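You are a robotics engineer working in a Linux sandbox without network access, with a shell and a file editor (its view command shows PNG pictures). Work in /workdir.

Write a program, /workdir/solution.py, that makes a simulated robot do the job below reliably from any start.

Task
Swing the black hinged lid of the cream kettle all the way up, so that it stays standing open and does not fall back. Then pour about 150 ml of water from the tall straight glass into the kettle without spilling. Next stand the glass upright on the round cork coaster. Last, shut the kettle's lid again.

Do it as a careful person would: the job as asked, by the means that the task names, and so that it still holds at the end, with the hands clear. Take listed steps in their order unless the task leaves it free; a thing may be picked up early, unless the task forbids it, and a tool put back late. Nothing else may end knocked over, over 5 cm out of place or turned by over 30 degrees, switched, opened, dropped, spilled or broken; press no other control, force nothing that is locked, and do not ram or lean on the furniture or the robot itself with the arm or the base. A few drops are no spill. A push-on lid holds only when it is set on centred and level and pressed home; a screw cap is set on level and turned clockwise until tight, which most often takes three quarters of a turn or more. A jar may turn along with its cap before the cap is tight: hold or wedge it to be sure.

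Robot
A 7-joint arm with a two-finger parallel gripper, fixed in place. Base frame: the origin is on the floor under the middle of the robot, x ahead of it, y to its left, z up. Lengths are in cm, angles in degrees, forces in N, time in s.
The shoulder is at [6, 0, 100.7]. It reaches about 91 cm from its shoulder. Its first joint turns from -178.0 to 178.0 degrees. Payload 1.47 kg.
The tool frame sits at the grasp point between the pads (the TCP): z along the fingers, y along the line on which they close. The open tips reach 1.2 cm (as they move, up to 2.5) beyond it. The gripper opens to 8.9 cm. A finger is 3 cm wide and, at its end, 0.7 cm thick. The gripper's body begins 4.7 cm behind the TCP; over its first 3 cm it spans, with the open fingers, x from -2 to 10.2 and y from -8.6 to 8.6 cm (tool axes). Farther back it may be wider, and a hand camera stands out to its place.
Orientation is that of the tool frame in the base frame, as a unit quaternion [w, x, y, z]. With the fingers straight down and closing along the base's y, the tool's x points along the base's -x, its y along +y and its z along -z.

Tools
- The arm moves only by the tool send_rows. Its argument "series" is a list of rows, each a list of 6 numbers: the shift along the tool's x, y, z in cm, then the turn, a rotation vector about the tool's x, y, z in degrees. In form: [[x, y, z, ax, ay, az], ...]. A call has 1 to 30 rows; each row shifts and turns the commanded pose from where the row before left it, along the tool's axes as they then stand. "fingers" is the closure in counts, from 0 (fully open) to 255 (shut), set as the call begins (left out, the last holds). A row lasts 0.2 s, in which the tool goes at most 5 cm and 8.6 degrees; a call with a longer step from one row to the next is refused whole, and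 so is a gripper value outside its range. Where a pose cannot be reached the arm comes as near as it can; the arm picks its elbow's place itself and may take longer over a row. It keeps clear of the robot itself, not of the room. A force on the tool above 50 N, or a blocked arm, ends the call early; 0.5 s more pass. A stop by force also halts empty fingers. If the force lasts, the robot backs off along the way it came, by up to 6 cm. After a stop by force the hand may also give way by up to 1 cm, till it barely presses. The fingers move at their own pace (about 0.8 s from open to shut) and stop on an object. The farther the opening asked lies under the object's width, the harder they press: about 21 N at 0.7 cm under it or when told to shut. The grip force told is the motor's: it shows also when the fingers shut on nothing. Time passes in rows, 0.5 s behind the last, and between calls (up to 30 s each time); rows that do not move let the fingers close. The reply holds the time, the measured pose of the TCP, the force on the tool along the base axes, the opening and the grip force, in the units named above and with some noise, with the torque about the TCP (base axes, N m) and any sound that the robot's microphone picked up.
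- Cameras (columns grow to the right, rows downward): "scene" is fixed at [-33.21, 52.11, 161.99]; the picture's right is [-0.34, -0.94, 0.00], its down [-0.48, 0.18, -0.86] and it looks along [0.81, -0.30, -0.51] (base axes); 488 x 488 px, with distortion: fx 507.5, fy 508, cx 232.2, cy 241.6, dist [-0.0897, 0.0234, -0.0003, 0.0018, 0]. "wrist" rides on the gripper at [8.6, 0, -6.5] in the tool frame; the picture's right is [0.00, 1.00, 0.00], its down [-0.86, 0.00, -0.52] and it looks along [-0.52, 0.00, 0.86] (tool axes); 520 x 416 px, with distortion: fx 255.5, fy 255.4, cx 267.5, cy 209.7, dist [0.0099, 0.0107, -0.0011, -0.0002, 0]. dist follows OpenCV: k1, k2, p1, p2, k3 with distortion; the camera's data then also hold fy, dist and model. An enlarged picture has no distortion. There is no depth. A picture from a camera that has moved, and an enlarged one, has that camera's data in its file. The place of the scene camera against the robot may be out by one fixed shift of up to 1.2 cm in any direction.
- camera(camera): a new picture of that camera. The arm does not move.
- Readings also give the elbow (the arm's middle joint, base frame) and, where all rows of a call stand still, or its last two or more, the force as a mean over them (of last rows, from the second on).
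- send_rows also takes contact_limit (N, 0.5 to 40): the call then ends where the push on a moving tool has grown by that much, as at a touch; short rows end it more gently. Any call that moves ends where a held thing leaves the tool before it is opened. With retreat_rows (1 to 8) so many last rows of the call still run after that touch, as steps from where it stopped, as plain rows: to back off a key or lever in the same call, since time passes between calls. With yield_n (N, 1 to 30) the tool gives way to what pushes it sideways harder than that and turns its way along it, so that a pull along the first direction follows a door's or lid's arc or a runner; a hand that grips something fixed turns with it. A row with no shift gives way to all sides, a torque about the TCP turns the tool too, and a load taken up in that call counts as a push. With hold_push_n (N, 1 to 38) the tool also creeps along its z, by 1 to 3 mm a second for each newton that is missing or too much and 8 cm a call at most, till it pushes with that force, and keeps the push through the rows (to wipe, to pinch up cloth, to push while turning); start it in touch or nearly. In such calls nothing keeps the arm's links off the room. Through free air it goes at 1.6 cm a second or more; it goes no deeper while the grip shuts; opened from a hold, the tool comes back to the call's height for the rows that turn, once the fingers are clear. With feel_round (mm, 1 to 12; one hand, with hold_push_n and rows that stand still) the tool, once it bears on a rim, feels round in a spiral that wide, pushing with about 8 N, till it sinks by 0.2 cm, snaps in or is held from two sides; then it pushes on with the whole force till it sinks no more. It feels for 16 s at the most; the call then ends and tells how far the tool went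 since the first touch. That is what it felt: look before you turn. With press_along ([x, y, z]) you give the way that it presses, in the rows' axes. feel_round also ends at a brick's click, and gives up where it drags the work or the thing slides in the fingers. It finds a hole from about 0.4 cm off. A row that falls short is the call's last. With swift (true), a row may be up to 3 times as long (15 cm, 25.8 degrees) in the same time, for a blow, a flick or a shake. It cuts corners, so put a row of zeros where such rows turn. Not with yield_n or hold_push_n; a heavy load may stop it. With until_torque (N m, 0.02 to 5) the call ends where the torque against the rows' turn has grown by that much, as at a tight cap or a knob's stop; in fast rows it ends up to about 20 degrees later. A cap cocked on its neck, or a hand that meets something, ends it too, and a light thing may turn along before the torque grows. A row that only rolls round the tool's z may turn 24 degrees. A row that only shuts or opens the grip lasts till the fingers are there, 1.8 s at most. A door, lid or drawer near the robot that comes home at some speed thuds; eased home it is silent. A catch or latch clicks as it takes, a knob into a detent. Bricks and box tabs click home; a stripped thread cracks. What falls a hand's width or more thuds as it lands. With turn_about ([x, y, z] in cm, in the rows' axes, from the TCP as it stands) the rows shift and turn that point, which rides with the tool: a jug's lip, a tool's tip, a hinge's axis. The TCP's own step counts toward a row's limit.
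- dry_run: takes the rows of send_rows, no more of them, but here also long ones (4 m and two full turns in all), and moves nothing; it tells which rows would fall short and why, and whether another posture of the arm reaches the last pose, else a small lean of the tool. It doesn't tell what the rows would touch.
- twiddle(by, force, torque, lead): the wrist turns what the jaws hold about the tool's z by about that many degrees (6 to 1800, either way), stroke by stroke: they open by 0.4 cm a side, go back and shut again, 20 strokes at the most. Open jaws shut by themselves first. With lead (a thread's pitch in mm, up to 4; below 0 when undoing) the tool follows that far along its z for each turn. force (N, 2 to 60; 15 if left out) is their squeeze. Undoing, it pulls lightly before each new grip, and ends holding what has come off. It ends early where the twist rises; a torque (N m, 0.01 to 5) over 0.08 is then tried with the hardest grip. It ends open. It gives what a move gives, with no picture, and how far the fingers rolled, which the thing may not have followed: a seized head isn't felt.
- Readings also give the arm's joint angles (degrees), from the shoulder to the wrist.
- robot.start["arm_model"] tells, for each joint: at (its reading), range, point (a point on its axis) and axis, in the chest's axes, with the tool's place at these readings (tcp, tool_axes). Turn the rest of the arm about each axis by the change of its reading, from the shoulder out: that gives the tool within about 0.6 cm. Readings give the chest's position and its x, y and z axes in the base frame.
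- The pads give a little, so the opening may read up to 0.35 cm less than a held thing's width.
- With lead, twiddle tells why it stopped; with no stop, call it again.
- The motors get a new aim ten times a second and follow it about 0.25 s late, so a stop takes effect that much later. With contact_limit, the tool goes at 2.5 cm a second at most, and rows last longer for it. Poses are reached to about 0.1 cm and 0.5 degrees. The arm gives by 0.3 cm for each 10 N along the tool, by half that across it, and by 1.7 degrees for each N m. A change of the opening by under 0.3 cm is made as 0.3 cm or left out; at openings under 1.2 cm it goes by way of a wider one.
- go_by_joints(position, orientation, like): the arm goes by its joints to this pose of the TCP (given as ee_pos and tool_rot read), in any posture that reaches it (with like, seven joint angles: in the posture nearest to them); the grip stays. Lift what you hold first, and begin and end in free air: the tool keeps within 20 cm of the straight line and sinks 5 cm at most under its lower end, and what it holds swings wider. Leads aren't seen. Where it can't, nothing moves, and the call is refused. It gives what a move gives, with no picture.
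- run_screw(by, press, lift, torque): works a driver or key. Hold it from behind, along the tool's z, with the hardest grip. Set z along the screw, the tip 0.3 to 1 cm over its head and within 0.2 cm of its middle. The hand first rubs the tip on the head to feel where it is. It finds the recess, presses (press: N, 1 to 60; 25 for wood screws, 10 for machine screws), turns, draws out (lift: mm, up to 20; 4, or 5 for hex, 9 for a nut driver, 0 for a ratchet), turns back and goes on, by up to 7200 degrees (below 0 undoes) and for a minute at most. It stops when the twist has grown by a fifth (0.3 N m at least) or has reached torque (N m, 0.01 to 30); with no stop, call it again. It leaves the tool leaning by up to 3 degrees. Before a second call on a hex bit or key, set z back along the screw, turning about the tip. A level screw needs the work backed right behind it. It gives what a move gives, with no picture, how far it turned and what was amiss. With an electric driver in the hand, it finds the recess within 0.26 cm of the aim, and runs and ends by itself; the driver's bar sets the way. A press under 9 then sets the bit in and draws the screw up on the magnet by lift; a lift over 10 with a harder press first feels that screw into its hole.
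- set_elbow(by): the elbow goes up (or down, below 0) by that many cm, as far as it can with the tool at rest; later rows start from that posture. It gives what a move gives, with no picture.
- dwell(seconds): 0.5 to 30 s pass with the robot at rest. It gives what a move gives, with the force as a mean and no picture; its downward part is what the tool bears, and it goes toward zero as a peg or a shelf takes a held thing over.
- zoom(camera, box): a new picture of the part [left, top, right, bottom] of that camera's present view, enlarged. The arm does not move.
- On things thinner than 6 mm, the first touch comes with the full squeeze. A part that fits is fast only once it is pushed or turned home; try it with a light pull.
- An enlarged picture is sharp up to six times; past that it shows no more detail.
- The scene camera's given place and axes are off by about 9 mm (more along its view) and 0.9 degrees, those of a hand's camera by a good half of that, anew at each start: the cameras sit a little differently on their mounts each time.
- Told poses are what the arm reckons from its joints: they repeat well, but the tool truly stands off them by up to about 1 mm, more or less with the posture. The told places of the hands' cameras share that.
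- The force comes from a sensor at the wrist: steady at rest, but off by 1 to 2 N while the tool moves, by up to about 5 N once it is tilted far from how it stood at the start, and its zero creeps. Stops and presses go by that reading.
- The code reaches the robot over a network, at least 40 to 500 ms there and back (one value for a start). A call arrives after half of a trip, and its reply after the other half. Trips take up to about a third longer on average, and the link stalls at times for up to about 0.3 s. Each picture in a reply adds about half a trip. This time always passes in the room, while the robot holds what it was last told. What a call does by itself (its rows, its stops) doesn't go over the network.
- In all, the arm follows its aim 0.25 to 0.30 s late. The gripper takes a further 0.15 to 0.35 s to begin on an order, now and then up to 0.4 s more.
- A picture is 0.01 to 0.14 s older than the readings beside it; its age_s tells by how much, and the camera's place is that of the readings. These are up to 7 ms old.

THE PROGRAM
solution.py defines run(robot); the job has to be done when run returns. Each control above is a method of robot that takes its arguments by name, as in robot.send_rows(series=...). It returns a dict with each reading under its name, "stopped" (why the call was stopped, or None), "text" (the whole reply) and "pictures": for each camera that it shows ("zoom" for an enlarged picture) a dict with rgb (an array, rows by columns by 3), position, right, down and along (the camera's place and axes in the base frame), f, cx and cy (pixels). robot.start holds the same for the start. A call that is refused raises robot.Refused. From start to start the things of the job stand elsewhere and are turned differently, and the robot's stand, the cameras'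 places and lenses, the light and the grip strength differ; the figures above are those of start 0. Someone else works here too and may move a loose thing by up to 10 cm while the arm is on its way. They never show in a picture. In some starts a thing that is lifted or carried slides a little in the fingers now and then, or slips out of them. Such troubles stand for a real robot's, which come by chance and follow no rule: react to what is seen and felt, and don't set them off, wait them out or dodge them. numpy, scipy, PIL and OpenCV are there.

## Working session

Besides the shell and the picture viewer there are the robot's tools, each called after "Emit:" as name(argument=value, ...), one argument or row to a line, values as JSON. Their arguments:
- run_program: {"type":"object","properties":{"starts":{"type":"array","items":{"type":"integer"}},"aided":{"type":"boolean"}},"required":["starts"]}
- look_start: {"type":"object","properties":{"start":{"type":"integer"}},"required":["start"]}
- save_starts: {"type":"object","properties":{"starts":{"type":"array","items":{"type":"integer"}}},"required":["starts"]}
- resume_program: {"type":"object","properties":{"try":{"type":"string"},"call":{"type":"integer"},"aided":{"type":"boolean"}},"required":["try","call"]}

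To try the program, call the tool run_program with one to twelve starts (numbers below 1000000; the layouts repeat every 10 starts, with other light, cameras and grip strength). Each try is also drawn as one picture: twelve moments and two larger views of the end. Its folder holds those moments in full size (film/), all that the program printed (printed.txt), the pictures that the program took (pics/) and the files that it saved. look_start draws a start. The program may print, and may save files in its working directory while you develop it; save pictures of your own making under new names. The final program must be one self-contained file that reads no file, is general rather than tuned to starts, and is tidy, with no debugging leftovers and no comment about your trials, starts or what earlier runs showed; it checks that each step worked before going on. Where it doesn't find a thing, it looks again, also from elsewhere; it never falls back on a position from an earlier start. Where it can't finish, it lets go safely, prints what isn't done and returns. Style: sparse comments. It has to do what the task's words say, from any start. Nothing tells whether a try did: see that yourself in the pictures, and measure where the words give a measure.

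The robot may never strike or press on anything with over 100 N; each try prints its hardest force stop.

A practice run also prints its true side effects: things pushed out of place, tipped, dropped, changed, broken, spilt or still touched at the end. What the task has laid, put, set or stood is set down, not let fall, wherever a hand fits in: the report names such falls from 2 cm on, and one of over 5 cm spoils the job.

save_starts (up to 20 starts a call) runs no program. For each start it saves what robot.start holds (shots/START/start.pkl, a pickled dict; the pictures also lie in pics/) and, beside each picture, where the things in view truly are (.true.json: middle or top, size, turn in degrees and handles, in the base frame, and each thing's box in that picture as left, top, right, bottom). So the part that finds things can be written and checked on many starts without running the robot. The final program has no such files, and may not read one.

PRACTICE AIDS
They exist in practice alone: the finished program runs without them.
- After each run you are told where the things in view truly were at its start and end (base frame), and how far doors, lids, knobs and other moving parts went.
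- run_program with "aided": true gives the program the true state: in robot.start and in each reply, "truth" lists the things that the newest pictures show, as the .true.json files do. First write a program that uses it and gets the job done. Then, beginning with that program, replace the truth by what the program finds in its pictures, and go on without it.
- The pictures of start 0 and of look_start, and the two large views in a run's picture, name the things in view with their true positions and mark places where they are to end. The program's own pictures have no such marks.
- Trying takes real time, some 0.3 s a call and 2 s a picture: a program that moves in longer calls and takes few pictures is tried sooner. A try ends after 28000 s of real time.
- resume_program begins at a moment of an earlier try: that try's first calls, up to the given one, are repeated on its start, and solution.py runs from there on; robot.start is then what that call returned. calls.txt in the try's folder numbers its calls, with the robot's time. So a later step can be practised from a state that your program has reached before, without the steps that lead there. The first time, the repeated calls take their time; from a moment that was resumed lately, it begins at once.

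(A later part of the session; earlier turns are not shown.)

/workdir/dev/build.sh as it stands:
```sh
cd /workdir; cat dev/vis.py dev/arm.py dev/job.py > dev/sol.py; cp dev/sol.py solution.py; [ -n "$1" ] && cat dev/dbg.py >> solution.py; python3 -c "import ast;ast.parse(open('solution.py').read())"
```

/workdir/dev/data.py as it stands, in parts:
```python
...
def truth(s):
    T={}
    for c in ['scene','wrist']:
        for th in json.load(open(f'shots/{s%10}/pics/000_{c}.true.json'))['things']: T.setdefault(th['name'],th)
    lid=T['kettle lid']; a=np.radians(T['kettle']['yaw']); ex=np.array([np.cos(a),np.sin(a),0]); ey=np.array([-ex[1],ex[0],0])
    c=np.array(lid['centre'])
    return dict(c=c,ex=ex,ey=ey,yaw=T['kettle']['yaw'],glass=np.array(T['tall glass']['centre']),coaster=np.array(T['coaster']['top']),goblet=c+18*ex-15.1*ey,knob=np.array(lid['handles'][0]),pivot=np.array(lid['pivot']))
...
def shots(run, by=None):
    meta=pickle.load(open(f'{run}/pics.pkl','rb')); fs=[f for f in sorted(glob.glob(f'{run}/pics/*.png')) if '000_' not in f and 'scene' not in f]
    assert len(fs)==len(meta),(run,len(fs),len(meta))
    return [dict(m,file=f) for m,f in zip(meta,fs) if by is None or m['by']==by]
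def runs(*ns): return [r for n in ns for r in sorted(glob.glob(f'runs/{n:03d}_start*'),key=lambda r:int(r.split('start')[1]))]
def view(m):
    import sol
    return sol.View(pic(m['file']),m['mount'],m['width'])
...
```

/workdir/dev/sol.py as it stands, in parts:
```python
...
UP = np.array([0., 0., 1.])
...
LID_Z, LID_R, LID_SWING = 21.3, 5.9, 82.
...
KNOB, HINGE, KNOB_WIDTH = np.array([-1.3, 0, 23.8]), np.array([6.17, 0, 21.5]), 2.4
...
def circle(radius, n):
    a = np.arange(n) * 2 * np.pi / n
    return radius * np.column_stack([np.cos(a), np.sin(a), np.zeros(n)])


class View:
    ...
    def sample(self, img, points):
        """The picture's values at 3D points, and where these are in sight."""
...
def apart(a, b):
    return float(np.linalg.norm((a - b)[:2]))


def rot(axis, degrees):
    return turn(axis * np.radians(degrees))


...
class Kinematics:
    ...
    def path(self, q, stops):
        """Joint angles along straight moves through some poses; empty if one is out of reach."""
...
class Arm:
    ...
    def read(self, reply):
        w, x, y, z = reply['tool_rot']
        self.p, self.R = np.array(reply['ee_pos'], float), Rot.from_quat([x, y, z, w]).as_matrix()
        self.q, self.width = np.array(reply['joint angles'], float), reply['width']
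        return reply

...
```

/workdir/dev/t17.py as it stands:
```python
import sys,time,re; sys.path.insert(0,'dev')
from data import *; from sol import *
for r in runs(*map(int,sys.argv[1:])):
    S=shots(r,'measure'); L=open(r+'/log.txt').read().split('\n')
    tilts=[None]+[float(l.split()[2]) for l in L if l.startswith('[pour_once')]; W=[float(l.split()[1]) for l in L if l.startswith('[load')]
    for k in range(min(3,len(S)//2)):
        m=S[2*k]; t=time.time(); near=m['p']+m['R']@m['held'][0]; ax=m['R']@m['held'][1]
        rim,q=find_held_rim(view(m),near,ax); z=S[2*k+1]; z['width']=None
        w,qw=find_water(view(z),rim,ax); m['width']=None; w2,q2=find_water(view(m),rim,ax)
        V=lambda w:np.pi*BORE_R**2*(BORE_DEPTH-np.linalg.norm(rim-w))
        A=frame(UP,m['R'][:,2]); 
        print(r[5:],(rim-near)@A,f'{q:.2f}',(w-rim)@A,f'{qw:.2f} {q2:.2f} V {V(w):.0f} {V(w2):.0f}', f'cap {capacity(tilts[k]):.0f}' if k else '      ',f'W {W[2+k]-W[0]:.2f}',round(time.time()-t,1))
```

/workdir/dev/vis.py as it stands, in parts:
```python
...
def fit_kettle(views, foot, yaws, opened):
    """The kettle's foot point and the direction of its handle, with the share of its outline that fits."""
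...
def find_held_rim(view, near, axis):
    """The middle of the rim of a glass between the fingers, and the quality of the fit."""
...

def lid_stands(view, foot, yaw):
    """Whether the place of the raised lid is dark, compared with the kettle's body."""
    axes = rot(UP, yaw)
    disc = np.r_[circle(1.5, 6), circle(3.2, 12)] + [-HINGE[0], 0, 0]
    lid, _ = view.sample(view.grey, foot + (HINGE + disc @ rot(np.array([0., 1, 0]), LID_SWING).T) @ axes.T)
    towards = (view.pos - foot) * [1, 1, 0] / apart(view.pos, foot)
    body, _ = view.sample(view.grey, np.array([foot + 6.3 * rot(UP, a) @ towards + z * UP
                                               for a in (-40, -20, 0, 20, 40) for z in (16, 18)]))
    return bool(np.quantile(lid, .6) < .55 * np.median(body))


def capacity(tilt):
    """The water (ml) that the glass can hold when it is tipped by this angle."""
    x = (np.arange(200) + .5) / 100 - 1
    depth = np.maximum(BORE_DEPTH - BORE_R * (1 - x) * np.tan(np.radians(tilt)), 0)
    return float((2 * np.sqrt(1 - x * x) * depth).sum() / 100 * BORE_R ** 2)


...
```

View /tmp/m.png

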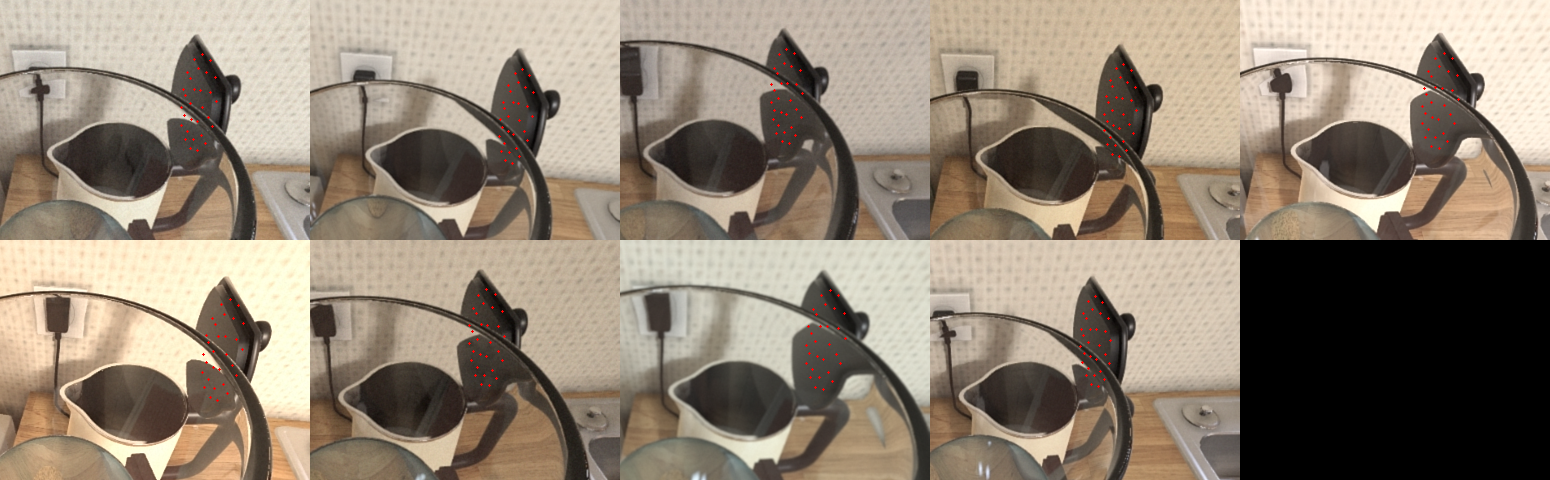

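```bash
cd /workdir; cat > dev/t21.py <<'E'
import sys; sys.path.insert(0,'dev')
from data import *; from sol import *
for r in runs(9,10):
    T=truth(int(r.split('start')[1])); O=T['c']*[1,1,0]-.37*T['ex']; out=[]
    for m in shots(r,'lid_is_up')[:2]+shots(r,'pour_once')[:1]:
        v=view(m); O[2]=m['top']; foot=O; axes=rot(UP,T['yaw'])
        disc = np.r_[circle(1.5, 6), circle(3.2, 12)] + [-HINGE[0], 0, 0]
        lid, _ = v.sample(v.grey, foot + (HINGE + disc @ rot(np.array([0., 1, 0]), LID_SWING).T) @ axes.T)
        towards = (v.pos - foot) * [1, 1, 0] / apart(v.pos, foot)
        body, _ = v.sample(v.grey, np.array([foot + 6.3 * rot(UP, a) @ towards + z * UP for a in (-40, -20, 0, 20, 40) for z in (16, 18)]))
        out.append(f"{np.quantile(lid,.6):4.0f} {np.median(body):4.0f} {np.quantile(body,.85):4.0f} {np.quantile(v.grey,.75):4.0f} r={np.quantile(lid,.6)/np.quantile(v.grey,.75):.2f}")
    print(r[-1],' | '.join(out))
E
python3 dev/t21.py; ls runs/010_start1; tail -22 runs/010_start1/calls.txt | cut -c1-200; cat runs/010_start1/printed.txt | head
```

```text
0  215  216  235  200 r=1.08 |   51  202  222  182 r=0.28 |   74  108  196  190 r=0.39
1  204  200  221  191 r=1.06 |   56  200  220  187 r=0.30 |   67  108  113  186 r=0.36
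2  198  199  220  190 r=1.04 |   48  167  188  159 r=0.30 |   61  100  176  166 r=0.37
3  194  193  216  174 r=1.11 |   62  216  236  192 r=0.32 |   59  100  199  166 r=0.36
4  221  223  240  206 r=1.08 |   55  202  218  182 r=0.30
5  223  217  239  211 r=1.06 |   59  219  235  204 r=0.29 |   85  128  157  222 r=0.38
6  238  232  245  221 r=1.08 |   61  207  221  187 r=0.33 |   90  140  153  220 r=0.41
7  183  184  205  179 r=1.02 |   49  194  216  185 r=0.27 |   58  109  173  170 r=0.34
8  211  208  228  199 r=1.06 |   53  205  224  191 r=0.28 |   72  108  200  194 r=0.37
9  185  187  205  178 r=1.04 |   55  195  217  183 r=0.30 |   68  106  178  187 r=0.36
calls.txt
film
film.png
log.txt
pics
pics.pkl
printed.txt
solution.py
97 232.7 s send_rows
98 235.1 s send_rows
99 237.6 s send_rows
100 240.4 s send_rows
101 240.7 s camera
102 243.1 s send_rows
103 243.4 s camera
104 245.9 s go_by_joints
105 248.2 s go_by_joints
106 248.6 s camera
107 250.7 s go_by_joints
108 252.6 s go_by_joints
109 254.6 s send_rows
110 255.9 s send_rows
111 258.2 s send_rows
112 261.2 s send_rows
113 268.5 s send_rows
114 271.2 s send_rows
115 273.4 s send_rows
116 275.8 s send_rows
117 277.8 s go_by_joints
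118 278.1 s camera
226.47 75.56 104.87 77.94 88.91 78.94 67.38
```

```bash
cd /workdir; python3 - <<'E'
import re
s=open('dev/vis.py').read()
old=s[s.index('def lid_stands'):s.index('def capacity')]
new='''def lid_stands(view, foot, yaw):
    """Whether the place of the raised lid is dark against the wall."""
    disc = np.r_[circle(1.5, 6), circle(3.2, 12)] - [HINGE[0], 0, 0]
    raised = HINGE + disc @ rot(np.array([0., 1, 0]), LID_SWING).T
    lid, _ = view.sample(view.grey, foot + raised @ rot(UP, yaw).T)
    return bool(np.quantile(lid, .6) < .65 * np.quantile(view.grey, .75))


'''
open('dev/vis.py','w').write(s.replace(old,new))
E
sh dev/build.sh dbg
cat > dev/t22.py <<'E'
import sys,time; sys.path.insert(0,'dev')
from data import *; from sol import *
for r in runs(9,10):
    if not shots(r,'measure'): continue
    out=[]
    for m in shots(r,'measure')[:1]+shots(r,'pour_once')[:1]+shots(r,'place_glass')[:1]+shots(r,'stand_glass')[:1]:
        near=m['p']+m['R']@m['held'][0]; ax=m['R']@m['held'][1]
        rim,q=find_held_rim(view(m),near,ax); out.append(f"{m['R'].T@(rim-near)} {q:.2f}")
    H=m['held']
    for m in shots(r,'lid_is_up')[:1]+shots(r,'stand_glass')[1:2]:
        out.append(f"none {find_held_rim(view(m),m['p']+m['R']@H[0],m['R']@H[1])[1]:.2f}")
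    print(r[-1],' | '.join(out))
for r in runs(9,10):
    T=truth(int(r.split('start')[1])); O=T['c']*[1,1,0]-.37*T['ex']; A=np.c_[T['ex'],T['ey']]; out=[]
    for ms in [shots(r,'survey')[:7]]+[[m] for m in shots(r,'lid_is_up')[:2]+shots(r,'swing_lid')[:1]+shots(r,'pour_once')[:1]]:
        last=shots(r,'lid_is_up')[0]; V=[view(dict(m,mount=last['mount'])) for m in ms]; O[2]=last['top']
        F=[fit_kettle(V,O+[.3,.3,0],T['yaw']+np.arange(-30,31,3),o) for o in (0,1)]; k=int(F[1][2]>F[0][2]); f,y,q=F[k]
        out.append(f"{'SU'[k]}{(f-O)@A} {y-T['yaw']:4.1f} {q:.2f}/{F[1-k][2]:.2f}")
    print(r[-1],' | '.join(out))
E
python3 dev/t22.py; python3 dev/t17.py 9 10
```

```text
0 [-0.07 -0.07  0.05] 0.33 | [-0.07 -0.01  0.09] 0.71 | [-0.01 -0.05  0.08] 0.20 | [-0.03 -0.01  0.09] 0.31 | none 0.09 | none 0.10
1 [-0.06 -0.03 -0.03] 0.33 | [-0.05 -0.03  0.06] 0.60 | [ 0.36  0.09 -0.01] 0.02 | [-0.02 -0.05 -0.06] 0.18 | none 0.05 | none 0.13
2 [ 0.08 -0.01 -0.36] 0.43 | [ 0.1   0.02 -0.38] 0.66 | [ 0.17 -0.2  -0.71] 0.33 | [ 0.08 -0.02 -0.46] 0.40 | none 0.12 | none 0.02
3 [-0.12 -0.06 -0.03] 0.40 | [-0.05 -0.06  0.01] 0.68 | [-0.03 -0.06  0.08] 0.10 | [-0.1  -0.05 -0.05] 0.23 | none 0.12 | none 0.15
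5 [-0.07  0.02  0.  ] 0.39 | [-0.1   0.02  0.04] 0.80 | [ 0.06 -0.05  0.15] 0.09 | [-0.07 -0.01 -0.01] 0.57 | none 0.14 | none 0.13
6 [-0.06 -0.18 -0.29] 0.28 | [-0.01 -0.12  0.02] 0.45 | [-0.03 -0.08  0.04] 0.29 | [ 0.02 -0.14 -0.04] 0.40 | none 0.09 | none 0.19
7 [0.05 0.01 0.08] 0.34 | [ 0.06 -0.03  0.02] 0.76 | [-2.99  5.13  6.08] 0.12 | [ 0.07 -0.03 -0.01] 0.36 | none 0.05 | none 0.16
8 [ 0.02 -0.09  0.  ] 0.27 | [-0.01 -0.07  0.04] 0.75 | [ 0.08 -0.03  0.03] 0.08 | [0.07 0.01 0.11] 0.49 | none 0.13 | none 0.15
9 [ 0.17 -0.01 -0.06] 0.34 | [ 0.12 -0.03 -0.06] 0.71 | [ 0.19 -0.02 -0.04] 0.25 | [ 0.22  0.01 -0.19] 0.38 | none 0.11 | none 0.12
0 S[-0.05  0.  ]  0.6 0.77/0.48 | S[0.06 0.21] -1.2 0.76/0.52 | S[-0.16 -0.58]  2.3 0.87/0.78 | S[-0.08 -0.23] -0.1 0.73/0.38 | U[-0.16 -0.06]  5.2 0.75/0.66
1 S[0.07 0.1 ]  1.0 0.70/0.44 | S[0.21 0.35] -1.3 0.78/0.46 | U[0.2  0.11]  0.4 0.91/0.54 | S[ 0.02 -0.07] -0.4 0.69/0.36 | U[-0.12  0.13]  4.8 0.71/0.59
2 S[0.09 0.07]  0.2 0.71/0.40 | S[0.27 0.42] -2.2 0.76/0.18 | U[0.35 0.08]  0.3 0.74/0.71 | S[ 0.1  -0.11] -0.7 0.67/0.51 | U[-0.03  0.07]  4.6 0.78/0.41
3 S[0.09 0.01]  0.5 0.74/0.42 | S[0.26 0.26] -1.4 0.76/0.15 | S[ 0.1  -0.53]  2.2 0.82/0.74 | S[ 0.09 -0.1 ] -0.4 0.71/0.00 | S[ 0.31 -0.5 ] 24.7 0.51/0.51
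4 S[ 0.11 -0.12]  0.2 0.85/0.23 | S[0.15 0.06] -1.0 0.81/0.52 | U[ 0.05 -0.08]  0.3 0.81/0.35 | S[ 0.05 -0.09] -0.3 0.69/0.09
5 S[0.08 0.05]  0.5 0.74/0.48 | S[0.23 0.37] -1.6 0.74/0.40 | S[ 0.03 -0.45]  2.2 0.83/0.79 | S[ 0.08 -0.05] -0.4 0.76/0.44 | U[ 0.01 -0.03]  3.4 0.79/0.76
6 S[-0.07  0.24]  0.4 0.75/0.38 | S[0.13 0.51] -2.0 0.74/0.53 | S[-0.11 -0.3 ]  1.6 0.82/0.74 | S[-0.08  0.08] -0.6 0.80/0.36 | U[-0.26  0.17]  4.7 0.74/0.56
7 S[-0.03  0.09]  0.6 0.74/0.47 | S[0.06 0.15]  0.9 0.78/0.22 | U[ 0.23 -0.03]  2.0 0.84/0.74 | S[-0.   -0.03] -0.5 0.69/0.27 | U[-0.05 -0.06]  3.2 0.81/0.53
8 S[-0.12  0.02]  1.1 0.72/0.13 | S[0.07 0.23] -1.3 0.76/0.48 | S[-0.19 -0.58]  2.0 0.84/0.76 | S[-0.1  -0.11] -0.5 0.76/0.11 | U[-0.22 -0.17]  3.6 0.81/0.69
9 S[0.24 0.15]  0.2 0.69/0.59 | S[0.32 0.25] -1.5 0.72/0.24 | U[0.36 0.11]  0.7 0.83/0.74 | S[ 0.18 -0.12] -0.7 0.67/0.36 | U[0.07 0.11] -20.3 0.67/0.65
009_start0 [ 0.02  0.07 -0.08] 0.33 [-0.12 -0.07 -5.61] 0.68 0.59 V 216 210        W 4.87 0.7
009_start0 [ 0.06  0.05 -0.06] 0.27 [ -0.03  -0.05 -10.37] 0.98 1.00 V 91 92 cap 83 W 3.62 0.7
009_start0 [ 0.04  0.03 -0.05] 0.33 [ -0.01  -0.06 -11.53] 0.98 0.96 V 60 61 cap 60 W 3.23 0.7
010_start1 [-0.05  0.03 -0.05] 0.33 [-0.09  0.01 -5.14] 0.77 0.73 V 229 227        W 5.03 0.7
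010_start1 [-0.07  0.   -0.03] 0.32 [ 0.04  0.   -9.7 ] 0.91 0.87 V 108 107 cap 103 W 3.91 0.7
010_start1 [-0.08 -0.05 -0.01] 0.35 [  0.03   0.01 -10.42] 0.93 0.89 V 89 85 cap 82 W 4.03 0.7
010_start2 [-0.31  0.01  0.2 ] 0.43 [-0.09 -0.1  -6.04] 0.69 0.71 V 205 204        W 7.52 0.7
010_start2 [-0.34 -0.02  0.18] 0.35 [  0.05  -0.06 -10.73] 0.92 0.88 V 81 78 cap 78 W 6.44 0.7
010_start2 [-0.35 -0.03  0.22] 0.39 [  0.04  -0.01 -11.59] 0.94 0.88 V 58 58 cap 57 W 6.16 0.7
010_start3 [-0.07  0.06 -0.1 ] 0.40 [-0.04  0.02 -5.74] 0.80 0.73 V 213 212        W 4.99 0.7
010_start3 [-0.1   0.05 -0.11] 0.46 [  0.08   0.04 -10.44] 0.98 0.94 V 89 88 cap 81 W 3.37 0.7
010_start3 [-0.06  0.05 -0.14] 0.46 [  0.08   0.07 -11.15] 0.98 0.92 V 70 72 cap 66 W 3.04 0.7
010_start5 [-0.02 -0.01 -0.07] 0.39 [-0.02  0.01 -6.18] 0.79 0.75 V 201 201        W 4.70 0.7
010_start5 [ 0.02 -0.05 -0.06] 0.37 [  0.     0.04 -10.41] 0.89 0.83 V 90 89 cap 78 W 3.94 0.7
010_start5 [-0.08 -0.04 -0.05] 0.38 [  0.15  -0.05 -12.02] 0.92 0.92 V 47 49 cap 45 W 3.64 0.7
010_start6 [-0.29  0.18  0.05] 0.28 [ 0.2  -0.05 -5.71] 0.75 0.67 V 214 214        W 4.86 0.7
010_start6 [-0.14  0.18  0.03] 0.24 [  0.18  -0.04 -13.78] 0.92 0.90 V 1 3 cap 4 W 2.80 0.7
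010_start6 [-0.39  0.15  0.12] 0.27 [  0.44   0.02 -13.91] 0.85 0.79 V -3 -3 cap 3 W 2.74 0.7
010_start7 [ 0.09 -0.01  0.02] 0.34 [-0.07 -0.04 -5.16] 0.61 0.60 V 228 228        W 5.00 0.7
010_start7 [0.02 0.02 0.09] 0.29 [  0.1    0.04 -13.66] 0.97 0.96 V 4 4 cap 5 W 2.87 0.7
010_start7 [0.03 0.02 0.04] 0.31 [ -0.02  -0.09 -13.92] 0.20 0.14 V -3 4 cap 439415 W 3.28 0.7
010_start8 [0.01 0.09 0.01] 0.27 [-0.11  0.01 -5.63] 0.62 0.58 V 216 215        W 5.01 0.7
010_start8 [-0.12  0.03  0.07] 0.33 [  0.18   0.03 -13.79] 0.96 0.95 V 0 1 cap 5 W 3.04 0.7
010_start8 [0.   0.06 0.06] 0.29 [  0.07   0.08 -13.78] 0.94 0.89 V 0 2 cap 5 W 2.97 0.7
010_start9 [-0.    0.01  0.18] 0.34 [-0.    0.05 -5.68] 0.78 0.88 V 215 215        W 5.07 0.7
010_start9 [-0.03  0.02  0.18] 0.35 [ 0.04  0.06 -9.81] 0.87 0.82 V 106 106 cap 100 W 4.19 0.7
010_start9 [0.03 0.06 0.15] 0.37 [  0.01   0.06 -11.23] 0.78 0.76 V 68 67 cap 63 W 3.68 0.7
```

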